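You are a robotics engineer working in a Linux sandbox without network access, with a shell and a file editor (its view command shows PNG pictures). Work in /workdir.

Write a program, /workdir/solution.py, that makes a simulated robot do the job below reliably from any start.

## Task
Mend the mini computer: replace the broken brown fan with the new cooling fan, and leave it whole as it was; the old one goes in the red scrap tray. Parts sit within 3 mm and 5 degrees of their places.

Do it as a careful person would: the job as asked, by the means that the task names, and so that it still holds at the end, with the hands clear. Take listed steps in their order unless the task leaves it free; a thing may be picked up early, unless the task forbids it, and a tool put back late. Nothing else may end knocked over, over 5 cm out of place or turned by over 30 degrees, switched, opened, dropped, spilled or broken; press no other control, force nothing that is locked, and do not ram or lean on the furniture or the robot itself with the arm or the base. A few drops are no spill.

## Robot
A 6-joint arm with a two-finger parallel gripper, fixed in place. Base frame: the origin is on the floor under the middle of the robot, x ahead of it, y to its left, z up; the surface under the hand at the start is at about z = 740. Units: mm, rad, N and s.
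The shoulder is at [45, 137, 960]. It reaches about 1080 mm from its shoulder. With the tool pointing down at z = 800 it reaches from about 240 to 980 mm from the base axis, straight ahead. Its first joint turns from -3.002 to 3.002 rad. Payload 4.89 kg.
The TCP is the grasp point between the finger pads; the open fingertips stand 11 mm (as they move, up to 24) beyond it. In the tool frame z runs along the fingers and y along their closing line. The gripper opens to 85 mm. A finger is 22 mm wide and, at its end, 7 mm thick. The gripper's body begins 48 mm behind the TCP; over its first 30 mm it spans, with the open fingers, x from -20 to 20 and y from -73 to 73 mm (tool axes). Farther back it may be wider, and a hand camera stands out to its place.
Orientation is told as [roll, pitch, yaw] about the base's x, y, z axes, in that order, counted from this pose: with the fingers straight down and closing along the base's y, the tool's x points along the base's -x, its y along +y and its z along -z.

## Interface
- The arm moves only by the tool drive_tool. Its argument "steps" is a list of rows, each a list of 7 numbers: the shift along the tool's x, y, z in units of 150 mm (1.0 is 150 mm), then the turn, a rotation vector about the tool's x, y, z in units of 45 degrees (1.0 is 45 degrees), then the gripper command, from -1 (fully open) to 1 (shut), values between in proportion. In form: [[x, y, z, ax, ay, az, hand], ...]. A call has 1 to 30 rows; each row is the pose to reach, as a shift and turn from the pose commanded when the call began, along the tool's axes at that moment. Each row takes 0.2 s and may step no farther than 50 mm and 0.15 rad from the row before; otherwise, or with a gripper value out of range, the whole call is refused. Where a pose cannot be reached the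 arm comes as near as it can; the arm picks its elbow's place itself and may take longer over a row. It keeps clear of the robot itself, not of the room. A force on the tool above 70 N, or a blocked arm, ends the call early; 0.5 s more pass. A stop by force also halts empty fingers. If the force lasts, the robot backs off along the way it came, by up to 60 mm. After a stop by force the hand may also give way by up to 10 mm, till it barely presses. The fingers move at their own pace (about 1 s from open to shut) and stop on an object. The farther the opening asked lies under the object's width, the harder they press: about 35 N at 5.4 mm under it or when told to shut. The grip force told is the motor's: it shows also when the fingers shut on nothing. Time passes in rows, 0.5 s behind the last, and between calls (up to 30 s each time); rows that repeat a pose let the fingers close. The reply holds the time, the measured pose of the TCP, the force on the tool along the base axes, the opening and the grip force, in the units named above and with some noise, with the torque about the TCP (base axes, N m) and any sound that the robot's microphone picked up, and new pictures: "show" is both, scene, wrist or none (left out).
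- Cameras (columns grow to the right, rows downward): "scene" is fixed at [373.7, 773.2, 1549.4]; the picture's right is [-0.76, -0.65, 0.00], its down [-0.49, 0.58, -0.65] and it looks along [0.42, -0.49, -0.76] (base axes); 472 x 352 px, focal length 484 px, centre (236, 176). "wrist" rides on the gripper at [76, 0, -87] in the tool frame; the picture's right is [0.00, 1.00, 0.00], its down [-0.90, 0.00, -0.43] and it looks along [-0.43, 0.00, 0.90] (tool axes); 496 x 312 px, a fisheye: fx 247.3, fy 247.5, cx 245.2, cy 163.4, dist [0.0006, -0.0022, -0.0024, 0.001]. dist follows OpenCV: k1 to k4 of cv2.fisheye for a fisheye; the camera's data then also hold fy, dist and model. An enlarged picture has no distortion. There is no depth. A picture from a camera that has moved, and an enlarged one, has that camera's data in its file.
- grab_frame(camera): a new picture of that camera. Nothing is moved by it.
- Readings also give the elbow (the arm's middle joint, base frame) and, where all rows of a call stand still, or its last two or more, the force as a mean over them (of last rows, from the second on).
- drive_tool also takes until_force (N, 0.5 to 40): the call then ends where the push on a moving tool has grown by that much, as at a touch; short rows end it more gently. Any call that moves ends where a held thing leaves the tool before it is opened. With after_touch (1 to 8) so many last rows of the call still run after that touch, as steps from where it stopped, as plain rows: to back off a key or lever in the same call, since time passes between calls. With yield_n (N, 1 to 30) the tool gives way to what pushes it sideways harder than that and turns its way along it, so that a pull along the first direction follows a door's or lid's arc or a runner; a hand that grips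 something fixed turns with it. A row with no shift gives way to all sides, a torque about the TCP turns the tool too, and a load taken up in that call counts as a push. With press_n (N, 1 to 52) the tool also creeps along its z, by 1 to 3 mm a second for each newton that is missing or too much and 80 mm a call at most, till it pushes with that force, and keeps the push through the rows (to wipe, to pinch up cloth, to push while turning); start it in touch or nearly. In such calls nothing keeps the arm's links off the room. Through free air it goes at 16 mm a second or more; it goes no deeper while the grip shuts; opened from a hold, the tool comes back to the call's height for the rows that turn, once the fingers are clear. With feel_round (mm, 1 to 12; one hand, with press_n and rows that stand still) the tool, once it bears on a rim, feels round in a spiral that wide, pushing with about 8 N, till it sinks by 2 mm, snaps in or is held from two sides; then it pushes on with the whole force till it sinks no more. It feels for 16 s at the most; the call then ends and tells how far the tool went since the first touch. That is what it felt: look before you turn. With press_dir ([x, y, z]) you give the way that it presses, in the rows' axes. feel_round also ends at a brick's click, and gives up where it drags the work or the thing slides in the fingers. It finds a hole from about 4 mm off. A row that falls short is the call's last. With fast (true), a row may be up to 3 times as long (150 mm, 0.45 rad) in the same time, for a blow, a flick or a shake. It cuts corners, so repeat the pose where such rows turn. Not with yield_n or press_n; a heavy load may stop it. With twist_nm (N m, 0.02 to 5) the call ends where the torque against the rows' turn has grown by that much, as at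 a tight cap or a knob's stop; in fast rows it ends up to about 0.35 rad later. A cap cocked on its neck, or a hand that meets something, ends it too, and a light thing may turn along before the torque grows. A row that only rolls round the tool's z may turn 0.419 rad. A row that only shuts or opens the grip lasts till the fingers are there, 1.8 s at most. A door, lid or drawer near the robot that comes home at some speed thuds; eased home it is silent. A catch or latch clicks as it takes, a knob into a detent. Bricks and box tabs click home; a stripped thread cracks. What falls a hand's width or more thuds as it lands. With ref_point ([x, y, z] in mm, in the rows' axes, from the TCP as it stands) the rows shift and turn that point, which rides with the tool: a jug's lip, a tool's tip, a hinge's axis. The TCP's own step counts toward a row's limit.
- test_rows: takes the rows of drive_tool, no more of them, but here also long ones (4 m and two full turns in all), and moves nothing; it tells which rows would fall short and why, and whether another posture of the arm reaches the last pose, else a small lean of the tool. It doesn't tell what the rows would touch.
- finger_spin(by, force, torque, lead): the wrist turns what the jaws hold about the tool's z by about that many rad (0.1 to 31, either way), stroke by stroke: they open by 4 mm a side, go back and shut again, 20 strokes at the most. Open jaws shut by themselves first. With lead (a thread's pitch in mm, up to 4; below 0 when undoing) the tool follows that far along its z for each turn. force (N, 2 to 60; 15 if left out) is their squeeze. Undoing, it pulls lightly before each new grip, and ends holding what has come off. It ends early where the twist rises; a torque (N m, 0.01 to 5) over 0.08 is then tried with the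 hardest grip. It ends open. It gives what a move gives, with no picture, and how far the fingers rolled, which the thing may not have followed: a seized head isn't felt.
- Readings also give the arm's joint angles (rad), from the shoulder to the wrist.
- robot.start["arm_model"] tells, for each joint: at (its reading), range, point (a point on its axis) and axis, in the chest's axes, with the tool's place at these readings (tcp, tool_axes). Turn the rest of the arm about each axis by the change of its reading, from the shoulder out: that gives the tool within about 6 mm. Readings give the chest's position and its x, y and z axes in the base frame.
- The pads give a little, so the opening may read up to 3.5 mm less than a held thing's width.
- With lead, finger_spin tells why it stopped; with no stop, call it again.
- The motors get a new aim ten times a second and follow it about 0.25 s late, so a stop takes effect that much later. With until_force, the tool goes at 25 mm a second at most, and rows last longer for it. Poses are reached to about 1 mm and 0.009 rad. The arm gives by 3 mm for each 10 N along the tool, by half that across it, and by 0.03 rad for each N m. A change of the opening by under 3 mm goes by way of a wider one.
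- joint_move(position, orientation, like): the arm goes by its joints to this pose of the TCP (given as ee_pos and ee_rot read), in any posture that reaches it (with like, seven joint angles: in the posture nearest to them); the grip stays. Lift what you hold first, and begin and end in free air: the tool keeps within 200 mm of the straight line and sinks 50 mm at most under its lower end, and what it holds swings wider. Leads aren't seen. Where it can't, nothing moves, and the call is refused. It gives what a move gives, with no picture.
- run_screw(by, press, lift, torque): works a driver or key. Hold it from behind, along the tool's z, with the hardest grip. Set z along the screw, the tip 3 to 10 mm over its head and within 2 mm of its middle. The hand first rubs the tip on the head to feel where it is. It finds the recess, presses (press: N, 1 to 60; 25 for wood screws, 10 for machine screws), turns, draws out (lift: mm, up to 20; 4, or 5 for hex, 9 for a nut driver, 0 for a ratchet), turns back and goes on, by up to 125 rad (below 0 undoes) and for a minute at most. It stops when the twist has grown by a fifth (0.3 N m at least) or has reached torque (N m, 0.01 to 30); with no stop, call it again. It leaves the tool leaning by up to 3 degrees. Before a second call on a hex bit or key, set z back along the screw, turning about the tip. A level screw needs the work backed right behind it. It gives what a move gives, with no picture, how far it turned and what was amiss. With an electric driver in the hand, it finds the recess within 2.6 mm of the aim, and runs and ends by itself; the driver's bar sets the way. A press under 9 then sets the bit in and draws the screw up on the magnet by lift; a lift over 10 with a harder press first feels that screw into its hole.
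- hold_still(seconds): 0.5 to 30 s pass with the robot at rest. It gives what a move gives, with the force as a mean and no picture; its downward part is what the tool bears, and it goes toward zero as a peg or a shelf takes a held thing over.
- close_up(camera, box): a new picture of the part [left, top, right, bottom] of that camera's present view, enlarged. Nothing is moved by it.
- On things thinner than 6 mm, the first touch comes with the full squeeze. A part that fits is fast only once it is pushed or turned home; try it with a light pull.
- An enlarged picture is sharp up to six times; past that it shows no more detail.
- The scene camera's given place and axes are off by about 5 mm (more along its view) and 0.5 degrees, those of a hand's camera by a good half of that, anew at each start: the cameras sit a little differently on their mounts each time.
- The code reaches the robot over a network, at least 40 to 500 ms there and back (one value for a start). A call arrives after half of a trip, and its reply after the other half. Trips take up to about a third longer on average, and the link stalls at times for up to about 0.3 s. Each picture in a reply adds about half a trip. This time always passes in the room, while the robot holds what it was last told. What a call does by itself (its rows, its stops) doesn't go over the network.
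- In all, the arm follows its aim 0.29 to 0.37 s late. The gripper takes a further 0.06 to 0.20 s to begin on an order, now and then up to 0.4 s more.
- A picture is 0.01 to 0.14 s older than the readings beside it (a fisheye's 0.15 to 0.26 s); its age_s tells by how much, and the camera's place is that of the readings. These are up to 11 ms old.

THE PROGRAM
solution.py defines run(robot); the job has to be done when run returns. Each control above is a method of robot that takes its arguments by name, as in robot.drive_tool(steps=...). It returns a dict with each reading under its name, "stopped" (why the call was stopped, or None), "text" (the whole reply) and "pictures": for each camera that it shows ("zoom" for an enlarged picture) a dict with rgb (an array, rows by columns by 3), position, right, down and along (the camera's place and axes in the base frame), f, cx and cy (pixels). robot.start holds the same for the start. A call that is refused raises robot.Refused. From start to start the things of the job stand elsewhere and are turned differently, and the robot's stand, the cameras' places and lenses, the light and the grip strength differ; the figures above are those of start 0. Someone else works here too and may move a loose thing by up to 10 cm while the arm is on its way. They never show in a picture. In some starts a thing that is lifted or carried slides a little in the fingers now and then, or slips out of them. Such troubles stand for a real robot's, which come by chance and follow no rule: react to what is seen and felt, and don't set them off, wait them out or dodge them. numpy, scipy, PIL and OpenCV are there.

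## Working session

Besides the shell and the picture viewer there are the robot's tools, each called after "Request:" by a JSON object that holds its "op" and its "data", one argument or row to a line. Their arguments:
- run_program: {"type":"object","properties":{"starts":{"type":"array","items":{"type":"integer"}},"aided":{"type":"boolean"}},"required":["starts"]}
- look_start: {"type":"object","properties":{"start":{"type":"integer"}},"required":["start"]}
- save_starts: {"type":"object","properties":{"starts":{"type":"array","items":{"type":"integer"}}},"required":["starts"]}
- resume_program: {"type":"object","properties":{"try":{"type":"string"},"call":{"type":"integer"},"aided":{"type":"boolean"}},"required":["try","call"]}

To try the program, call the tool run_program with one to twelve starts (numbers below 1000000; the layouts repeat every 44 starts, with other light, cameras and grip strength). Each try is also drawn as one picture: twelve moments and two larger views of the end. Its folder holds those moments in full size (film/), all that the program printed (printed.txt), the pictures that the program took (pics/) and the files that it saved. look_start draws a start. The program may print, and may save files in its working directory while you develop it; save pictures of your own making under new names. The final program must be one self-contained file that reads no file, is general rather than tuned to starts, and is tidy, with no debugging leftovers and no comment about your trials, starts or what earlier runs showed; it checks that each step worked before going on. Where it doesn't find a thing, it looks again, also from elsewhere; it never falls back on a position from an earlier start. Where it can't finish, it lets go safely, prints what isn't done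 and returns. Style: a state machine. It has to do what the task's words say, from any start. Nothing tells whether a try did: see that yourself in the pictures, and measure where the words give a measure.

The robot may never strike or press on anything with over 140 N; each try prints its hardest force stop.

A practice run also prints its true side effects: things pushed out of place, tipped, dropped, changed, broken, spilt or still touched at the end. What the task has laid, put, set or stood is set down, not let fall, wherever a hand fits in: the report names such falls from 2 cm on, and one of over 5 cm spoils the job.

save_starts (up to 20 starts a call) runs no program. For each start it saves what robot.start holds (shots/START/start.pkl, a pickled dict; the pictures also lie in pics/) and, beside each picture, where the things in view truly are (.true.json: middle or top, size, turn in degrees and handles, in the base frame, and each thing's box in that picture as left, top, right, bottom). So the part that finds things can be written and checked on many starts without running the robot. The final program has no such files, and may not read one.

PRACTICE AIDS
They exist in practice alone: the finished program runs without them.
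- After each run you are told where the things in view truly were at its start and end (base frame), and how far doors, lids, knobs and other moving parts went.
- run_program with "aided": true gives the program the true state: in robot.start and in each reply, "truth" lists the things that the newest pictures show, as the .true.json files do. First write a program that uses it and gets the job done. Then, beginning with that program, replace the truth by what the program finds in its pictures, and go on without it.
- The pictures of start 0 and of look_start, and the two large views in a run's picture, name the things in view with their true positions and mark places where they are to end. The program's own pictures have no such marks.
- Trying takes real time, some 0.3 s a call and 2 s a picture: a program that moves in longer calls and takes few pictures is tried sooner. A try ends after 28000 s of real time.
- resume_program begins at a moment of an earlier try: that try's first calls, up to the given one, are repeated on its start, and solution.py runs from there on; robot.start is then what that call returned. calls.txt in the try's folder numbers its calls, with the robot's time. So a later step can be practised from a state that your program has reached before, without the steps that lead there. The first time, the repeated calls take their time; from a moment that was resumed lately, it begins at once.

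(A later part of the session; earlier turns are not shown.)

```bash
cd /workdir && ls -la src dev && cat dev/build.sh && wc -l src/*.py && cat src/a_head.py src/b_shapes.py
```

```text
dev:
total 12020
drwxr-xr-x 3 agent agent    4096 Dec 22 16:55 .
drwxr-xr-x 8 agent agent    4096 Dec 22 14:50 ..
-rw-r--r-- 1 agent agent     206 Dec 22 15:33 build.sh
-rw-r--r-- 1 agent agent    2880 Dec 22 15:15 col.py
-rw-r--r-- 1 agent agent     937 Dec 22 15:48 colstat.py
-rw-r--r-- 1 agent agent      97 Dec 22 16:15 ctx.sh
-rw-r--r-- 1 agent agent    3553 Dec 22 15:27 dims.py
-rw-r--r-- 1 agent agent    3038 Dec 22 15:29 dims2.py
-rw-r--r-- 1 agent agent    1812 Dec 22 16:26 drop.py
-rw-r--r-- 1 agent agent     719 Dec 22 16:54 drops.py
-rw-r--r-- 1 agent agent    1312 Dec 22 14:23 e1.py
-rw-r--r-- 1 agent agent    1497 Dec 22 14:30 e2.py
-rw-r--r-- 1 agent agent    1344 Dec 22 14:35 e3.py
-rw-r--r-- 1 agent agent    5699 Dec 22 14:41 e4.py
-rw-r--r-- 1 agent agent     890 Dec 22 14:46 e5.py
-rw-r--r-- 1 agent agent     158 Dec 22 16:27 ed.py
-rw-r--r-- 1 agent agent     656 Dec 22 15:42 fv.py
-rw-r--r-- 1 agent agent     841 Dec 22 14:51 g1.py
-rw-r--r-- 1 agent agent    1622 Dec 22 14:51 g2.py
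-rw-r--r-- 1 agent agent    3120 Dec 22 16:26 hook.py
-rw-r--r-- 1 agent agent     746 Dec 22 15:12 logsheet.py
-rw-r--r-- 1 agent agent 3701923 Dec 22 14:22 m0.png
-rw-r--r-- 1 agent agent 3683391 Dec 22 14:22 m1.png
-rw-r--r-- 1 agent agent 3650425 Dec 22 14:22 m2.png
-rw-r--r-- 1 agent agent     906 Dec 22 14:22 mont.py
-rw-r--r-- 1 agent agent      92 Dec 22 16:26 par.py
-rw-r--r-- 1 agent agent   55747 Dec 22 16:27 prog.py
-rw-r--r-- 1 agent agent     881 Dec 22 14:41 rect.py
-rw-r--r-- 1 agent agent    1638 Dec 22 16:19 res.py
-rw-r--r-- 1 agent agent 1046926 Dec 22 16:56 s.png
-rw-r--r-- 1 agent agent     624 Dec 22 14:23 sheet.py
-rw-r--r-- 1 agent agent    1143 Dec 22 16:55 slips.py
drwxr-xr-x 2 agent agent    4096 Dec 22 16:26 src_v1
-rw-r--r-- 1 agent agent     807 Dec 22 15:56 sum.py
-rw-r--r-- 1 agent agent    3190 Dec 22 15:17 t1.py
-rw-r--r-- 1 agent agent    1139 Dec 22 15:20 t2.py
-rw-r--r-- 1 agent agent    1566 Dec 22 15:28 t3.py
-rw-r--r-- 1 agent agent     769 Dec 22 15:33 t4.py
-rw-r--r-- 1 agent agent    2801 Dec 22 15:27 tl.py
-rw-r--r-- 1 agent agent    4130 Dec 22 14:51 v0.py
-rw-r--r-- 1 agent agent    3527 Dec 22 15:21 x1.py
-rw-r--r-- 1 agent agent    2981 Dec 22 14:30 xlib.py

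src:
total 80
drwxr-xr-x 2 agent agent  4096 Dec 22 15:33 .
drwxr-xr-x 8 agent agent  4096 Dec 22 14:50 ..
-rw-r--r-- 1 agent agent  2457 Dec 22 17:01 a_head.py
-rw-r--r-- 1 agent agent  8530 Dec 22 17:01 b_shapes.py
-rw-r--r-- 1 agent agent 14291 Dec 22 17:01 c_vision.py
-rw-r--r-- 1 agent agent  5444 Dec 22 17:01 d_arm.py
-rw-r--r-- 1 agent agent  9695 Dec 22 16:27 e_bench.py
-rw-r--r-- 1 agent agent 18240 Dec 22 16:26 f_task.py
cd /workdir; cat src/a_head.py src/b_shapes.py src/c_vision.py src/d_arm.py src/e_bench.py src/f_task.py > dev/prog.py; cat dev/prog.py "$@" > solution.py; python3 -c "import solution" && wc -l dev/prog.py
   84 src/a_head.py
  170 src/b_shapes.py
  267 src/c_vision.py
  123 src/d_arm.py
  186 src/e_bench.py
  418 src/f_task.py
 1248 total
"""Replace the broken fan of a mini computer.

The lid and the fan clip are taken off and laid aside, the old fan goes into the scrap tray, the new
fan goes onto its pins, and the clip and the lid are snapped back.  Each step is a state of `Repair`.

Lengths are in mm and angles in rad.  Poses are 4 x 4 matrices in the base frame.  The "hand" frame is
the tool frame turned over, so that its z points up when the fingers point down.
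"""
from collections import Counter, defaultdict, namedtuple
from contextlib import suppress
from functools import cache, cached_property, partial
from itertools import product

import cv2
import numpy as np
from scipy.optimize import least_squares
from scipy.spatial import cKDTree
from scipy.spatial.transform import Rotation

TABLE_Z = 740.0
RANDOM = np.random.default_rng(0)


# ---------------------------------------------------------------------------------------- geometry

def frame(position=(0, 0, 0), turn=(0, 0, 0)):
    """The pose, or stack of poses, with this position and rotation vector."""
    rotation = Rotation.from_rotvec(turn).as_matrix()
    pose = np.zeros(rotation.shape[:-2] + (4, 4))
    pose[..., :3, :3], pose[..., :3, 3], pose[..., 3, 3] = rotation, position, 1
    return pose


def level(x, y, z, yaw=0.0):
    return frame((x, y, z), (0, 0, yaw))


def lifted(pose, height):
    return level(0, 0, height) @ pose


def apply(pose, points):
    """Points carried by a pose, or by each of a stack of poses."""
    return points @ np.swapaxes(pose[..., :3, :3], -1, -2) + pose[..., None, :3, 3]


def between(a, b):
    """Pose b as seen from pose a."""
    return np.linalg.inv(a) @ b


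def turn_of(pose):
    return Rotation.from_matrix(pose[:3, :3]).as_rotvec()


def yaw_of(pose):
    return np.arctan2(pose[1, 0] - pose[0, 1], pose[0, 0] + pose[1, 1])


def tilt_of(pose):
    return np.arccos(np.clip(pose[2, 2], -1, 1))


def distance(a, b):
    return np.linalg.norm(a[:3, 3] - b[:3, 3])


def wrap(angle):
    return (angle + np.pi) % (2 * np.pi) - np.pi


def grid(*axes):
    return np.array(list(product(*axes)), float)


def box_points(box, step):
    """Points that fill a box (low corner, high corner), at most a step apart."""
    return grid(*(np.linspace(a, b, int(np.ceil((b - a) / step)) + 1) for a, b in zip(*box)))


def centred(half_x, half_y, bottom, top, x=0.0, y=0.0):
    return np.array([[x - half_x, y - half_y, bottom], [x + half_x, y + half_y, top]], float)


# ------------------------------------------------------------------------------------------ shapes

UP, DOWN, NO_FACE = np.array([0.0, 0, 1]), np.array([0.0, 0, -1]), np.zeros(3)
UPRIGHT, ON_SIDE, UPSIDE_DOWN = (frame(turn=(angle, 0, 0)) for angle in (0, np.pi / 2, np.pi))
CAMERA_BODY, WRIST_BODY = centred(28, 30, 62, 115, x=-76), centred(45, 45, 90, 240)
Grip = namedtuple("Grip", "hand width cost")


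def finger_length(opening):
    """How far the fingertips stand beyond the TCP; they swing forward as they close."""
    return np.sqrt(57.5 ** 2 - (opening / 2 - 5.5) ** 2) - 33


def gripper_solids(opening):
    """Boxes that hold the fingers, their links and the gripper's body, in the hand frame."""
    tip, inner = -finger_length(opening), opening / 2
    sides = ((11.5, inner, inner + 8, tip, tip + 40), (15, inner + 2, inner + 21, tip + 13, tip + 65),
             (20, inner + 2, inner + 33, tip + 43, 90), (20, 0, 40, 48, 90))
    return [centred(x, (b - a) / 2, low, high, y=s * (a + b) / 2) for x, a, b, low, high in sides for s in (1, -1)]


@cache
def hand_points(opening):
    """Points that fill the gripper, the camera and the wrist, in the hand frame."""
    boxes = [*gripper_solids(opening), CAMERA_BODY, WRIST_BODY]
    return np.concatenate([box_points(box, 6 if box[0, 2] < 30 else 15) for box in boxes])


class Shape:
    """The solids, edges and colours of a thing, in a frame at the middle of its bounding box.

    An edge shows where exactly one of its two faces is turned to the camera.
    """

    def __init__(self, name, solids, turns, attitudes=(UPRIGHT,)):
        self.name, self.solids, self.attitudes = name, solids, np.array(attitudes)
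        self.corners = np.concatenate([grid(*box.T) for box in solids])
        self.half = self.corners.max(axis=0)
        self.radius = np.linalg.norm(self.half)
        self.alike = [level(0, 0, 0, 2 * np.pi * k / turns) for k in range(turns)]
        self.edges = np.zeros((0, 4, 3))                            # point, direction, normals of both faces
        self.patches = defaultdict(lambda: np.zeros((0, 2, 3)))     # for each colour: point, normal of its face
        self.grips = []

    def rest_height(self, pose=UPRIGHT):
        """How high the middle is above the lowest point, with the shape turned as in this pose."""
        return -(pose[..., 2, :3] @ self.corners.T).min(axis=-1)

    def line(self, start, end, count, face, other=NO_FACE):
        start, end = np.array(start, float), np.array(end, float)
        along = (end - start) / np.linalg.norm(end - start)
        steps = (np.arange(count) + 0.5) / count
        self.edges = np.concatenate([self.edges, [(start + s * (end - start), along, face, other) for s in steps]])

    def outline(self, box, step, margin=0.0):
        """The twelve edges of a box, leaving out a margin at the corners."""
        for axis in range(3):
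            length = box[1, axis] - box[0, axis] - 2 * margin
            if length < step / 2:
                continue
            i, j = (axis + 1) % 3, (axis + 2) % 3
            for a, b in product((0, 1), repeat=2):
                ends = box + [[margin], [-margin]]
                ends[:, i], ends[:, j] = box[a, i], box[b, j]
                self.line(*ends, round(length / step), np.eye(3)[i] * (2 * a - 1), np.eye(3)[j] * (2 * b - 1))

    def rectangle(self, half_x, half_y, z, counts, x=0.0, margin=0.0):
        """A rectangle that shows from above."""
        for s in (1, -1):
            self.line((x - half_x + margin, s * half_y, z), (x + half_x - margin, s * half_y, z), counts[0], UP)
            self.line((x + s * half_x, margin - half_y, z), (x + s * half_x, half_y - margin, z), counts[1], UP)

    def circle(self, x, y, z, radius, count, face=UP):
        for angle in 2 * np.pi * (np.arange(count) + 0.5) / count:
            c, s = np.cos(angle), np.sin(angle)
            point = x + radius * c, y + radius * s, z
            self.edges = np.concatenate([self.edges, [(point, (-s, c, 0), face, NO_FACE)]])

    def patch(self, colour, points, face=NO_FACE):
        self.patches[colour] = np.concatenate([self.patches[colour], [(point, face) for point in points]])

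    def pinch(self, width, tip_height, shifts, side=UPRIGHT, cost=0):
        """Grips from above that close along y, or so from another side; a straight one costs least."""
        for alike, shift, pitch in product(self.alike, shifts, np.arange(-6, 7) * np.pi / 12):
            tips = side @ frame((shift, 0, tip_height + 11 * abs(np.sin(pitch))), (0, pitch, 0))
            hand = alike @ tips @ level(0, 0, finger_length(width))
            self.grips.append(Grip(hand, width, cost + 6 * tilt_of(hand) + abs(shift) / 5))


def make_case():
    walls = [centred(2, 70, -30, 30, x=s * 78) for s in (1, -1)] + [centred(80, 2, -30, 30, y=s * 68) for s in (1, -1)]
    posts = [centred(4, 4, -30, 20, y=s * 42) for s in (1, -1)]
    board, heat_sink = centred(80, 70, -30, -19), centred(27, 28, -30, -4)
    drive, memory = centred(10.5, 34.4, -16.2, -14.7, -57, 12), [centred(3.2, 34.2, -19.4, -12.5, x) for x in (52, 64)]
    case = Shape("case", [*walls, *posts, board, heat_sink, drive, *memory], 1)
    case.rectangle(76.35, 66.35, 30, (18, 16), margin=3)
    case.outline(drive, 3, margin=2)
    for slot in memory:
        case.outline(slot, 6, margin=1.5)
    case.patch("green", grid((-36, 36), range(-30, 31, 15), [-19]))
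    case.patch("navy", grid((-62, -52), range(-15, 40, 13), [-15]))
    return case


def make_lid():
    plate = centred(80, 70, -5, -2)
    lid = Shape("lid", [plate, centred(76, 66, -12, -5), centred(41, 20, -2, 12)], 2)
    lid.outline(plate, 6, margin=4)
    for k in range(-5, 6):
        lid.rectangle(1.65, 15.12, 12.15, (1, 2), x=6.4 * k)
    lid.patch("grey", grid(np.linspace(-72, 72, 6), np.linspace(-62, 62, 6), [-2]), UP)
    lid.pinch(40, 0.5, (0, -15, 15))
    return lid


def make_clip():
    plate, handle = centred(49.8, 7.95, -7.5, -3.5), centred(16.7, 6.5, -3.5, 7.2)
    clip = Shape("clip", [plate, handle], 2, (UPRIGHT, ON_SIDE, UPSIDE_DOWN))
    clip.outline(plate, 3, margin=1)
    clip.outline(handle, 6, margin=1.5)
    for x, face in product((-42, 42), (UP, DOWN)):
        clip.circle(x, 0, 2 * face[2] - 5.5, 3.4, 12, face)
    clip.patch("blue", grid(np.linspace(-47, 47, 9), (-5.5, 5.5), [-5.5]))
    clip.patch("blue", grid((-13, 0, 13), (-4, 4), (0, 5)))
    clip.pinch(13, -2, (0, -7, 7))
    clip.pinch(33.4, -2, (0, -4, 4), level(0, 0, 0, np.pi / 2), cost=4)
    clip.pinch(16, 0, (0, -20, 20), UPSIDE_DOWN)
    return clip


def make_fan(name, frame_colour, rotor_colour):
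    """A square frame with a hole in each corner; the hub shows on top, a cross of struts below."""
    body = centred(25, 25, -7.5, 7.5)
    fan = Shape(name, [body], 4, (UPRIGHT, ON_SIDE, UPSIDE_DOWN))
    fan.outline(body, 3.5, margin=0.5)
    fan.circle(0, 0, 6.5, 10.4, 24)
    for face in UP, DOWN:
        fan.circle(0, 0, 7.5 * face[2], 22.75, 24, face)
        for x, y in product((-20, 20), repeat=2):
            fan.circle(x, y, 7.5 * face[2], 2.35, 8, face)
    for quarter in fan.alike:
        for y in -1.5, 1.5:
            fan.line(*apply(quarter, grid((3, 21), [y], [-7.5])), 3, DOWN)
        for face in UP, DOWN:
            fan.patch(frame_colour, apply(quarter, grid([23], (-15, 15), [7.5 * face[2]])), face)
        fan.patch(frame_colour, apply(quarter, grid([25], (-21, 0, 21), (-4, 4))), quarter[:3, 0])
        fan.patch(frame_colour, apply(quarter, grid((3, 7), [0], [-7.5])), DOWN)
        fan.patch(rotor_colour, apply(quarter, np.array([[3, 0, 6.5], [7, 0, 6.5], [5, 5, 6.5]])), UP)
    for side in UPRIGHT, UPSIDE_DOWN:
        fan.pinch(50, -4.8, (0, -12, 12), side)
    return fan


def make_tray():
    walls = [centred(3, 55, -12.5, 12.5, x=s * 62) for s in (1, -1)]
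    walls += [centred(65, 3, -12.5, 12.5, y=s * 52) for s in (1, -1)]
    tray = Shape("tray", walls + [centred(65, 55, -12.5, TRAY_FLOOR - 12.5)], 2)
    tray.rectangle(65, 55, 11, (16, 14), margin=14)
    tray.patch("red", np.r_[grid((-56, 56), range(-40, 41, 16), [5]), grid(range(-48, 49, 16), (-46, 46), [5])])
    return tray


TRAY_FLOOR = 4.0
CASE, LID, CLIP, TRAY = make_case(), make_lid(), make_clip(), make_tray()
OLD_FAN, NEW_FAN = make_fan("old fan", "tan", "tan"), make_fan("new fan", "black", "white")

# Where the parts belong, in the frame of the case.
SEATS = {LID: level(0, 0, 35), CLIP: level(0, 0, 18.5, np.pi / 2), OLD_FAN: level(0, 0, 3.5), NEW_FAN: level(0, 0, 3.5)}
```

```bash
cd /workdir && cat src/c_vision.py
```

```text
# ------------------------------------------------------------------------------------------ vision

# Ranges of log(red / blue), of the excess of green and of brightness, all relative to the table.
COLOURS = {
    "table": [((-0.13, 0.10), (-0.07, 0.07), (-0.9, 0.6))],
    "grey": [((0.09, 0.42), (-0.12, 0.08), (-4.0, -0.2))],
    "black": [((0.09, 0.45), (-0.12, 0.08), (-4.0, -0.65))],
    "white": [((0.16, 0.44), (-0.08, 0.08), (-0.4, 1.5))],
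    "tan": [((0.42, 0.80), (-0.07, 0.12), (-2.0, 0.6))],
    "blue": [((-2.0, -0.42), (-0.06, 0.20), (-2.4, 0.6)), ((-0.6, -0.19), (-0.14, 0.05), (-0.9, 0.6))],
    "navy": [((-1.5, -0.2), (-0.25, 0.05), (-2.2, 0.0))],
    "red": [((0.9, 3.0), (-1.2, -0.3), (-2.6, 0.3))],
    "green": [((-0.8, 0.6), (0.2, 1.5), (-3.0, 0.3))],
}
EDGE_DIRECTIONS = 8


class View:
    """A picture with its camera, and with the known things that block the sight."""

    def __init__(self, picture, mount=UPRIGHT, table_colour=None, blockers=(), case=None):
        self.picture, self.table_colour, self.blockers, self.case = picture, table_colour, blockers, case
        self.rgb = picture["rgb"].astype(np.float32)
        self.size = np.array(self.rgb.shape[1::-1])
        self.told = np.eye(4)
        self.told[:3] = np.c_[picture["right"], picture["down"], picture["along"], picture["position"]]
        self.camera = self.told @ mount
        self.masks = {}

    def project(self, points, camera=None):
        """The pixels at which these points appear."""
        camera, lens = self.camera if camera is None else camera, self.picture
        x, y, z = np.moveaxis((points - camera[:3, 3]) @ camera[:3, :3], -1, 0)
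        if lens.get("model") == "fisheye":
            off_axis = np.hypot(x, y) + 1e-9
            angle = np.arctan2(off_axis, z)
            scale = angle * np.polyval([*lens["dist"][::-1], 1], angle ** 2) / off_axis
        else:
            scale = 1 / np.maximum(z, 1.0)
        u, v = lens["cx"] + lens["f"] * x * scale, lens["cy"] + lens.get("fy", lens["f"]) * y * scale
        return np.stack([u, v], axis=-1) - 0.5

    def eye(self, poses):
        """The camera's place in the frame of each pose."""
        return np.einsum("...ji,...j->...i", poses[..., :3, :3], self.camera[:3, 3] - poses[..., :3, 3])

    @cached_property
    def clear(self):
        """True where the picture is not blocked, and false along its border."""
        blocked = np.ones(self.rgb.shape[:2], np.uint8)
        blocked[4:-4, 4:-4] = 0
        for pose, box in self.blockers:
            pixels = self.project(apply(pose, box_points(box + [[-1], [1]], 25)))
            cv2.fillConvexPoly(blocked, cv2.convexHull(pixels.clip(-9999, 9999).astype(np.int32)), 1)
        return blocked == 0

    def behind_wall(self, points):
        """True for points whose line of sight passes through a wall of the case."""
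        local, eye = apply(np.linalg.inv(self.case), points), self.eye(self.case)
        at_rim = local + (eye - local) * np.maximum(CASE.half[2] - local[..., 2:], 0) / (eye[2] - local[..., 2:])
        starts_within, ends_within = ((abs(p[..., :2]) < CASE.half[:2] - 2).all(axis=-1) for p in (local, at_rim))
        return starts_within != ends_within

    def spot(self, points):
        """The pixels of these points, their rows and columns, and whether the camera can see them."""
        pixels = self.project(points)
        columns, rows = np.moveaxis(np.rint(pixels.clip(0, self.size - 1)).astype(int), -1, 0)
        clear = self.clear[rows, columns]
        return pixels, (rows, columns), clear if self.case is None else clear & ~self.behind_wall(points)

    def mask(self, colour):
        """How well each pixel has this colour, from 0 to 1."""
        if colour not in self.masks:
            smooth = cv2.GaussianBlur(self.rgb, (0, 0), 0.8)
            red, green, blue = np.moveaxis(np.log((smooth + 4) / (self.table_colour + 4)), -1, 0)
            values = np.stack([red - blue, green - (red + blue) / 2, (red + green + blue) / 3], axis=-1)[..., None, :]
            low, high = np.moveaxis(COLOURS[colour], -1, 0)
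            depth = np.minimum(values - low, high - values).min(axis=-1).max(axis=-1)
            self.masks[colour] = np.clip(0.5 + depth / 0.06, 0, 1)
        return self.masks[colour]

    @cached_property
    def edge_distance(self):
        """For each direction, how far each pixel is from an edge that runs that way."""
        smooth = np.log(cv2.GaussianBlur(self.rgb, (0, 0), 1.0) + 16) * 1000
        dx, dy = cv2.Sobel(smooth, -1, 1, 0), cv2.Sobel(smooth, -1, 0, 1)
        channel = np.hypot(dx, dy).argmax(axis=2)[..., None]
        dx, dy = (np.take_along_axis(d, channel, 2)[..., 0] for d in (dx, dy))
        edges = cv2.Canny(dx.astype(np.int16), dy.astype(np.int16), 130, 220, L2gradient=True) > 0
        runs = np.arctan2(dx, -dy)
        near = [abs(wrap(2 * (runs - k * np.pi / EDGE_DIRECTIONS))) < 2.1 * np.pi / EDGE_DIRECTIONS
                for k in range(EDGE_DIRECTIONS)]
        return np.array([cv2.distanceTransform((~(edges & n)).astype(np.uint8), cv2.DIST_L2, 3) for n in near])

    def outline(self, shape, poses):
        """Like spot, for a shape's edge points; also their directions, and which of them face the camera."""
        points, along, face, other = np.moveaxis(shape.edges, 1, 0)
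        eye = self.eye(poses)
        facing = (eye @ face.T > (points * face).sum(1)) ^ (eye @ other.T > (points * other).sum(1))
        pixels, at, clear = self.spot(apply(poses, points))
        return pixels, at, clear, self.project(apply(poses, points + along)) - pixels, facing

    def edge_tally(self, shape, poses, tolerance):
        """For each pose: how many edge points lie on the picture's edges, are in sight, and face the camera."""
        _, at, clear, along, facing = self.outline(shape, poses)
        direction = np.rint(np.arctan2(along[..., 1], along[..., 0]) * EDGE_DIRECTIONS / np.pi).astype(int)
        reach = np.maximum(1.5, tolerance * self.picture["f"] / np.linalg.norm(self.eye(poses), axis=-1))
        near = np.exp(-0.5 * (self.edge_distance[(direction % EDGE_DIRECTIONS, *at)] / reach[..., None]) ** 2)
        return np.sum([near * facing * clear, facing * clear, facing], axis=-1)

    def colour_tally(self, shape, poses):
        """For each pose: how many patches have their colour, are in sight, and face the camera."""
        tally, eye = 0, self.eye(poses)
        for colour, patches in shape.patches.items():
            points, face = np.moveaxis(patches, 1, 0)
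            facing = eye @ face.T >= (points * face).sum(1)
            _, at, clear = self.spot(apply(poses, points))
            tally = tally + np.sum([self.mask(colour)[at] * facing * clear, facing * clear, facing], axis=-1)
        return tally

    def match(self, shape, pose, reach):
        """The shape's edge points, the pixels of the sharpest edge near each, and the normals there."""
        pixels, _, clear, along, facing = self.outline(shape, pose)
        along /= np.linalg.norm(along, axis=1, keepdims=True) + 1e-9
        normals = along[:, ::-1] * [-1, 1]
        offsets = np.arange(-reach - 1, reach + 1.1, 0.5)
        across = pixels[:, None] + normals[:, None] * offsets[:, None]
        profiles = sum(cv2.remap(self.rgb, (across + k * along[:, None]).astype(np.float32), None, cv2.INTER_LINEAR)
                       for k in (-1, 0, 1)) / 3
        slopes = np.linalg.norm(profiles[:, 2:] - profiles[:, :-2], axis=2)
        best = slopes[:, 1:-1].argmax(axis=1) + 1
        before, peak, after = (slopes[np.arange(len(best)), best + k] for k in (-1, 0, 1))
        offset = offsets[best + 1] + 0.25 * (before - after) / np.minimum(before - 2 * peak + after, -1e-6)
        good = facing & clear & (peak > 3) & (peak >= np.maximum(before, after))
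        return shape.edges[good, 0], (pixels + normals * offset[:, None])[good], normals[good]

    def misfit(self, matches, pose, camera=None):
        points, pixels, normals = matches
        return ((self.project(apply(pose, points), camera) - pixels) * normals).sum(1)


def share_of(tallies):
    """The share of right points among those in sight; too few in sight count as wrong."""
    right, in_sight, facing = sum(tallies)
    return right / np.maximum(in_sight, 0.4 * facing + 1)


def colour_score(shape, views, poses):
    return share_of(view.colour_tally(shape, poses) for view in views)


def score(shape, views, poses, tolerance=0.3):
    """How well each pose explains the views to within so many mm, from 0 to 1."""
    edges = share_of(view.edge_tally(shape, poses, tolerance) for view in views)
    return (2 * edges + colour_score(shape, views, poses)) / 3


def best_of(poses, count, rate):
    """So many poses with the highest rating, best first."""
    ratings = np.concatenate([rate(poses[k:k + 1000]) for k in range(0, len(poses), 1000)])
    return poses[np.argsort(-ratings)[:count]]


def moved(pose, change):
    """A pose shifted and turned along its own axes."""
    return pose @ frame(change[..., :3], change[..., 3:])


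def search(shape, views, guesses, spread, count=500, rounds=9):
    """The best pose near the guesses, by a swarm that draws together; spread is in the shape's own axes."""
    spread, swarm = np.array(spread, float), guesses.reshape(-1, 4, 4)
    widest = max(spread[:3].max(), spread[3:].max() * shape.radius / 2, 1.0)
    for k, size in enumerate(widest * (0.3 / widest) ** np.linspace(0, 1, rounds)):
        step = np.minimum(spread, np.repeat([size, 2 * size / shape.radius], 3))
        fresh = count * (3 if k == 0 else 1)
        swarm = np.r_[swarm, moved(RANDOM.choice(swarm, fresh), RANDOM.normal(size=(fresh, 6)) * step)]
        swarm = best_of(swarm, count // 20, partial(score, shape, views, tolerance=min(0.6 * size, 4)))
    return swarm[0]


def refine(shape, views, pose, spread):
    """The pose that lays the shape's edges on the pictures' edges to a fraction of a pixel."""
    spread, change = np.array(spread, float), np.zeros(6)
    for reach in (4, 2, 2):
        matches = [v.match(shape, moved(pose, change * spread), reach) for v in views]

        def errors(x):
            return np.concatenate([v.misfit(m, moved(pose, x * spread)) for v, m in zip(views, matches)] + [0.3 * x])

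        change = least_squares(errors, change, bounds=(-2, 2), loss="cauchy", f_scale=0.5, max_nfev=20).x
    return moved(pose, change * spread)


def fit(shape, views, guess, spread):
    """The shape's pose near a guess, and its score."""
    poses = np.array([refine(shape, views, start, spread) for start in (guess, search(shape, views, guess, spread))])
    scores = score(shape, views, poses)
    return poses[scores.argmax()], scores.max()


def work_area(step, height, near=300, far=1030):
    """Points of a level grid in front of the robot."""
    x, y = np.meshgrid(np.arange(0, far + 60, step), np.arange(-far, far, step))
    radius = np.hypot(x - 60, y)
    return np.c_[x.ravel(), y.ravel(), np.full(x.size, height)][((radius > near) & (radius < far)).ravel()]


def sightings(shape, view, height, count=3):
    """The likeliest upright poses of a shape at this height, anywhere within reach."""
    step = shape.radius / 7
    places = work_area(step, height)
    places = best_of(frame(places, np.zeros_like(places)), 800, partial(colour_score, shape, [view]))
    poses = np.array([places @ level(0, 0, 0, yaw) for yaw in np.arange(0, 2 * np.pi / len(shape.alike), 0.2)])
    scores = np.array([score(shape, [view], turned, step / 2) for turned in poses])
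    found = []
    while len(found) < count and scores.max() > 0.45:
        best = poses.reshape(-1, 4, 4)[scores.argmax()]
        scores[np.linalg.norm(poses[..., :3, 3] - best[:3, 3], axis=-1) < shape.radius / 2] = 0
        found.append(search(shape, [view], best, (step / 2, step / 2, 0, 0, 0, 0.1), count=200, rounds=5))
    return found


def fit_fallen(shape, views, around, reach, count=12000):
    """The pose and score of a part that lies any way up within reach of a place."""
    results = []
    for attitude in shape.attitudes:
        places = around + RANDOM.uniform(-1, 1, (count, 3)) * (reach, reach, min(reach, 45))
        for _ in range(3):
            poses = frame(places, RANDOM.uniform(0, 2 * np.pi, (count, 1)) * UP) @ attitude
            poses = poses @ frame(turn=RANDOM.normal(size=(count, 3)) * RANDOM.uniform(0, 0.5, (count, 1)))
            poses[:, 2, 3] = np.maximum(poses[:, 2, 3], TABLE_Z + shape.rest_height(poses))
            poses = best_of(poses, count // 10, partial(colour_score, shape, views))
            poses = best_of(poses, 60, partial(score, shape, views, tolerance=4))
            places = RANDOM.choice(poses[:, :3, 3], count) + RANDOM.normal(size=(count, 3)) * 6
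        results.append(fit(shape, views, search(shape, views, poses, (5, 5, 5, 0.2, 0.2, 0.2), 800), (2, 2, 2, 0.1, 0.1, 0.1)))
    return max(results, key=lambda result: result[1])


def table_colour(view):
    """The commonest colour in the part of the work area that the view shows."""
    _, at, clear = view.spot(work_area(20, TABLE_Z, 450, 850))
    colours = cv2.blur(view.rgb, (3, 3))[at][clear] + 4
    hues = np.log(colours[:, :2] / colours[:, 2:])
    alike = np.linalg.norm(hues[:, None] - hues, axis=2) < 0.04
    return np.median(colours[alike[alike.sum(axis=1).argmax()]], axis=0) - 4


def calibrate(views, poses):
    """The hand camera's mounting error, from views of the closed lid and its pose in each.

    Also gives the lid's pose that all views agree on, and the misfit that remains, in pixels.
    """
    mount_spread, lid_spread = np.array([3, 3, 5, 0.008, 0.008, 0.008]), np.array([10, 10, 0, 0, 0, 0.05])
    start = level(*poses[-1][:2, 3], TABLE_Z + CASE.half[2] + SEATS[LID][2, 3], yaw_of(poses[-1]))
    matches = [v.match(LID, pose, 2) for v, pose in zip(views, poses)]

    def unpack(x):
        return moved(UPRIGHT, x[:6] * mount_spread), moved(start, x[6:] * lid_spread)

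    def errors(x):
        mount, lid = unpack(x)
        return np.concatenate([v.misfit(m, lid, v.told @ mount) for v, m in zip(views, matches)] + [0.1 * x])

    best = least_squares(errors, np.zeros(12), loss="soft_l1", f_scale=0.3)
    return *unpack(best.x), np.percentile(abs(best.fun), 75)
```

```bash
cd /workdir && cat src/d_arm.py src/e_bench.py
```

```text
# --------------------------------------------------------------------------------------------- arm

BASE_AXIS = np.array([60.0, 0.0, 0.0])
SHOULDER_Z, ARM_LENGTH, WRIST_OFFSET = 960.0, 815.5, 134.0
HAND_TO_TOOL = np.array([-1.0, 1.0, -1.0])


class Trouble(Exception):
    """A step did not go as planned."""


def polar(pose):
    """Radius, azimuth, height, the wrist's twist from its middle, and the lean of a hand pose."""
    x, y, z = pose[:3, 3] - BASE_AXIS
    radius, azimuth, yaw = np.hypot(x, y), np.arctan2(y, x), yaw_of(pose)
    twist = wrap(yaw - azimuth + np.arcsin(min(WRIST_OFFSET / radius, 1)))
    return np.array([radius, azimuth, z, twist, *turn_of(between(level(0, 0, 0, yaw), pose))[:2]])


def from_polar(radius, azimuth, z, twist=0.0, roll=0.0, pitch=0.0):
    yaw = azimuth - np.arcsin(WRIST_OFFSET / radius) + twist
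    position = BASE_AXIS + (radius * np.cos(azimuth), radius * np.sin(azimuth), z)
    return level(*position, yaw) @ frame(turn=(roll, pitch, 0))


def posture(pose):
    """How much higher the arm can bring the hand from this pose, and the angle of its last joint."""
    up = pose[:3, 2]
    wrist = pose[:3, 3] + 242 * up - BASE_AXIS
    heading = np.arctan2(wrist[1], wrist[0]) - np.arcsin(min(WRIST_OFFSET / np.hypot(*wrist[:2]), 1))
    out, across, _ = level(0, 0, 0, heading)[:3, :3].T
    ahead = np.cross(across, up)
    ahead /= np.linalg.norm(ahead)
    forearm_end = wrist - 100 * ahead
    room = SHOULDER_Z + np.sqrt(max(ARM_LENGTH ** 2 - (forearm_end @ out) ** 2, 0)) - forearm_end[2]
    return room, np.arctan2(np.cross(ahead, pose[:3, 0]) @ up, ahead @ pose[:3, 0])


def headroom(pose):
    return posture(pose)[0]


def at_height(pose, z):
    """The pose at this height, or as high as the arm reaches there."""
    return lifted(pose, min(z - pose[2, 3], headroom(pose)))


class Arm:
    """Moves the hand and keeps track of its commanded pose, from which the rows are counted."""

    def __init__(self, robot):
        self.robot, self.reading = robot, robot.start
        self.aim, self.grip, self.sounds = self.pose, -1.0, ""

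    @property
    def pose(self):
        return frame(self.reading["ee_pos"], Rotation.from_euler("xyz", self.reading["ee_rot"]).as_rotvec())

    @property
    def opening(self):
        return self.reading["opening"]

    def note(self, reading):
        self.reading = reading
        self.sounds += str(reading.get("heard") or "")

    def drive(self, poses, **options):
        """Run rows through these poses; gives the reason why they were stopped, if they were."""
        steps = [between(self.aim, pose) for pose in poses]
        rows = [[*(HAND_TO_TOOL * s[:3, 3] / 150), *(HAND_TO_TOOL * turn_of(s) * 4 / np.pi), self.grip] for s in steps]
        self.note(self.robot.drive_tool(steps=np.array(rows).tolist(), **options))
        self.aim = poses[-1]
        if any(key.startswith("out of reach") for key in self.reading) and not self.reading["stopped"]:
            self.regain_aim()
            if distance(self.aim, poses[-1]) > 6:
                raise Trouble("the arm does not reach there")
        return self.reading["stopped"]

    def regain_aim(self):
        """After a stop the commanded pose is only roughly known; a joint move to a given pose fixes it."""
        self.aim, reading = self.pose, self.reading
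        with suppress(self.robot.Refused):
            self.note(self.robot.joint_move(position=reading["ee_pos"], orientation=reading["ee_rot"],
                                            like=reading["joint angles"]))

    def move(self, goal, step=40.0):
        """Go through free air, starting and ending gently and keeping the wrist within its range."""
        start, first, last = self.aim, polar(self.aim), polar(goal)

        def along(share):
            radius, azimuth, z = polar(level(*start[:3, 3] + share * (goal[:3, 3] - start[:3, 3])))[:3]
            return from_polar(max(radius, min(first[0], last[0], 400)), azimuth, z, *first[3:] + share * (last - first)[3:])

        probes = [along(share) for share in np.linspace(0, 1, 11)]
        pace = max(max(distance(a, b) / step, np.linalg.norm(turn_of(between(a, b))) / 0.135) for a, b in zip(probes, probes[1:]))
        count = int(15 * pace) + 2
        if count > 28:
            self.move(along(0.5), step)
            self.move(goal, step)
            return
        stopped = self.drive([along(s * s * (3 - 2 * s)) for s in np.arange(1, count) / count] + [goal] * 3)
        if stopped:
            self.regain_aim()
            raise Trouble(stopped)

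    def feel(self, goal, force, step=2.0):
        """Go slowly and straight to a pose; true if the move was stopped, as by a touch with this force."""
        start, way = self.aim, between(self.aim, goal)
        change, length = np.r_[way[:3, 3], turn_of(way)], distance(start, goal)
        count = min(int(max(length / step, np.linalg.norm(change[3:]) / 0.02)) + 1, 30)
        stopped = self.drive([moved(start, change * k / count) for k in range(1, count + 1)], until_force=force)
        if stopped:
            done = between(start, self.pose)[:3, 3] @ change[:3] / max(length ** 2, 1.0)
            self.aim = moved(start, change * np.clip(done, 0, 1))
        return bool(stopped)

    def open_to(self, width):
        grip = float(np.clip(1 - 2 * width / 85, -1, 1))
        if grip != self.grip:
            self.grip = grip
            self.drive([self.aim])


# ------------------------------------------------------------------------------------------- bench

GOOD_FIT = 0.72             # the least score at which a thing counts as seen
LOOKOUT_Z = 1020.0
FALL_REACH = 130.0          # how far from the hand a fallen part is sought
CAMERA_BODY = centred(28, 30, 62, 115, x=-76)
WRIST_BODY = centred(45, 45, 90, 240)


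@cache
def hand_points(opening):
    """Points that fill the gripper, the camera and the wrist, in the hand frame."""
    boxes = [*gripper_solids(opening), CAMERA_BODY, WRIST_BODY]
    return np.concatenate([box_points(box, 6 if box[0, 2] < 15 else 15) for box in boxes])


def inside(points, pose, box, margin=0.0):
    local = apply(np.linalg.inv(pose), points)
    return ((local > box[0] - margin) & (local < box[1] + margin)).all(axis=-1)


def gap_to(shape, pose, points):
    """The level distance from each point to the outline of a shape."""
    outside = abs(apply(np.linalg.inv(level(*pose[:3, 3], yaw_of(pose))), points))[..., :2] - shape.half[:2]
    return np.linalg.norm(np.maximum(outside, 0), axis=-1)


def settled(shape, pose):
    """The pose laid flat on the table, if it is nearly so."""
    flat = level(*pose[:2, 3], TABLE_Z + shape.rest_height(), yaw_of(pose))
    return flat if tilt_of(pose) < 0.08 and pose[2, 3] < flat[2, 3] + 2.5 else pose


def fit_resting(shape, view, guess, spread):
    """Like fit, for a thing that is taken to rest as guessed unless the view clearly says otherwise."""
    sliding = (spread, spread, 0, 0, 0, min(0.15, spread / shape.radius))
    pose, quality = fit(shape, [view], settled(shape, guess), sliding)
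    if shape.grips and quality > 0.45 and distance(view.camera, pose) < 500:
        free_pose, free_quality = fit(shape, [view], np.array([pose, pose @ TURNED_OVER]), (3, 3, 5, 0.1, 0.1, 0.04))
        if free_quality > quality + 0.06:
            return fit(shape, [view], settled(shape, free_pose), (3, 3, 0, 0, 0, 0.04))
    return pose, quality


class Bench:
    """What is known about the things on the table, and the ways to look for them."""

    def __init__(self, robot, arm):
        self.robot, self.arm = robot, arm
        self.lenses = robot.start["pictures"]
        self.camera_in_hand = between(arm.pose, View(self.lenses["wrist"]).told)
        self.mounts = {"wrist": np.eye(4), "scene": np.eye(4)}
        self.table_colours = {}
        self.poses = {}
        self.held, self.in_hand = None, None
        self.cells = work_area(10, TABLE_Z, 200, 1100)
        self.bare = np.zeros(len(self.cells), bool)

    def view(self, camera, reply, target=None):
        hand = self.arm.pose
        blockers = [(hand, box) for box in gripper_solids(self.arm.opening)]
        if self.held not in (None, target):
            blockers += [(hand @ self.in_hand, box) for box in self.held.solids]
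        picture, = reply["pictures"].values()
        return View(picture, self.mounts[camera], self.table_colours.get(camera), blockers)

    def wide_view(self, camera):
        """The whole picture; the hand camera's also adds to the map of the bare table."""
        view = self.view(camera, self.robot.grab_frame(camera=camera))
        if CASE not in self.poses or camera not in self.table_colours:
            view.table_colour = self.table_colours[camera] = table_colour(view)
        if camera == "wrist" and (LID in self.poses):
            at = view.index(view.project(self.cells))
            self.bare |= view.clear[at] & (view.mask("table")[at] > 0.5)
        return view

    def close_view(self, shape, pose, margin, camera="wrist"):
        """An enlarged picture of a shape's place, or None if that is out of the camera's sight."""
        lens = View(self.lenses[camera])
        place = self.arm.pose @ self.camera_in_hand if camera == "wrist" else lens.told
        corners = apply(pose, shape.corners)[:, None] + grid((-margin, margin), (-margin, margin), [0])
        pixels = lens.project(corners.reshape(-1, 3), place @ self.mounts[camera]).clip(0, lens.size)
        low, high = pixels.min(axis=0), pixels.max(axis=0)
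        if (high - low).min() < 12:
            return None
        return self.view(camera, self.robot.close_up(camera=camera, box=[int(v) for v in (*low, *high)]), shape)

    def record(self, shape, pose):
        """Note a pose, turned as little as may be from the last one; what lies in a case or tray goes along."""
        last = self.poses.get(shape)
        if last is not None:
            pose = min((pose @ alike for alike in shape.alike), key=lambda p: np.linalg.norm(turn_of(between(last, p))))
            if shape in (CASE, TRAY):
                for part, place in self.poses.items():
                    if part.grips and gap_to(shape, last, place[None, :3, 3])[0] == 0:
                        self.poses[part] = pose @ between(last, place)
        self.poses[shape] = pose

    def measure(self, shape, guess=None, spread=6.0, camera="wrist"):
        """Measure a thing near where it is expected, without moving; true if it was seen there."""
        guess = self.poses[shape] if guess is None else guess
        view = self.close_view(shape, guess, 2 * spread + 3, camera)
        if view is None:
            return False
        pose, quality = fit_resting(shape, view, guess, spread)
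        if quality > GOOD_FIT:
            self.record(shape, pose)
        return quality > GOOD_FIT

    def measure_grip(self):
        """Measure how the held part sits in the fingers; true if it was seen there."""
        hand = self.arm.pose
        guess = hand @ self.in_hand
        view = self.close_view(self.held, guess, 10)
        aligned = abs(self.in_hand[1, :3])
        spread = np.r_[6 - 5 * aligned, 0.02 + 0.13 * aligned]
        pose, quality = fit(self.held, [view], guess, spread)
        if quality > GOOD_FIT:
            self.in_hand, self.poses[self.held] = between(hand, pose), pose
        return quality > GOOD_FIT

    def scan(self, shape, camera, view=None):
        """Look for an upright thing all over a camera's picture; true if it was found."""
        view = view or self.wide_view(camera)
        heights = [TABLE_Z + shape.rest_height()]
        if shape is LID and CLIP not in self.poses:
            heights.insert(0, TABLE_Z + CASE.half[2] + SEATS[LID][2, 3])
        return any(self.measure(shape, pose, 5.0, camera) for z in heights for pose in sightings(shape, view, z))

    def scan_nearby(self, part):
        """Look for a part that lies any way up near its last place; true if it was found."""
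        if not part.grips or part not in self.poses:
            return False
        view = self.close_view(part, self.poses[part], FALL_REACH)
        return view is not None and self.measure(part, tumbled(part, view, self.poses[part][:3, 3], FALL_REACH), 3.0)

    def lookouts(self, shape):
        """Hand poses from which to look for a thing: near where it was, and then all over the table."""
        known = self.poses.get(shape, next(iter(self.poses.values()), self.arm.pose))
        radius, azimuth = polar(known)[:2]
        height = LOOKOUT_Z if self.held is None else 900
        nearby = [(np.clip(radius - back, 450, 760), azimuth + side) for back, side in ((60, 0), (0, 0.2), (0, -0.2))]
        others = sorted(((r, a) for a in np.arange(-0.6, 1.5, 0.5) for r in (500, 700)), key=lambda p: abs(p[1] - azimuth))
        return [from_polar(r, a, height) for r, a in nearby + others]

    def find(self, shape):
        """Look for a thing with both cameras, from one place after another."""
        if self.scan(shape, "wrist"):
            return
        for lookout in self.lookouts(shape):
            self.arm.move(lookout)
            if self.scan(shape, "wrist") or self.scan_nearby(shape) or self.scan(shape, "scene"):
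                return
        raise Trouble(f"the {shape.name} is nowhere to be seen")

    def skyline(self):
        """The height of the highest thing on the table."""
        return max(apply(pose, shape.corners)[:, 2].max() for shape, pose in self.poses.items() if shape is not self.held)

    def crowding(self, hand, opening, ignore):
        """How many points of the gripper would be in the table or in other things."""
        points = apply(hand, hand_points(opening))
        points = points[points[:, 2] < 830]
        hit = points[:, 2] < TABLE_Z + 0.5
        for shape, pose in self.poses.items():
            if shape is not ignore and distance(pose, hand) < shape.radius + 200:
                for box in shape.solids:
                    hit |= inside(points, pose, box, 1.5)
        return hit.sum()

    def parking_place(self, part):
        """An upright pose on the bare table, near the part and with room all round."""
        others = {s: p for s, p in self.poses.items() if s is not part}
        gaps = {s: gap_to(s, p, self.cells) for s, p in others.items()}
        taken = ~self.bare | (np.min(list(gaps.values()), axis=0) == 0)
        room = cKDTree(self.cells[taken]).query(self.cells)[0] - np.hypot(*part.half[:2])
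        radius, here = np.linalg.norm((self.cells - BASE_AXIS)[:, :2], axis=1), self.poses[part][:3, 3]
        cost = np.linalg.norm(self.cells - here, axis=1) + 0.3 * radius - 4 * np.minimum(room, 50)
        for shape, share in product(set(others) - {CASE}, (0.3, 0.5, 0.7)):
            cost += 60 * (gap_to(shape, others[shape], here + share * (self.cells - here)) < part.half[0])
        cost[(room < 15) | (radius < 400) | (radius > 850)] = np.inf
        if np.isinf(cost.min()):
            raise Trouble(f"there is no room for the {part.name}")
        return level(*self.cells[cost.argmin(), :2], TABLE_Z + part.rest_height(), yaw_of(self.poses[part]))
```

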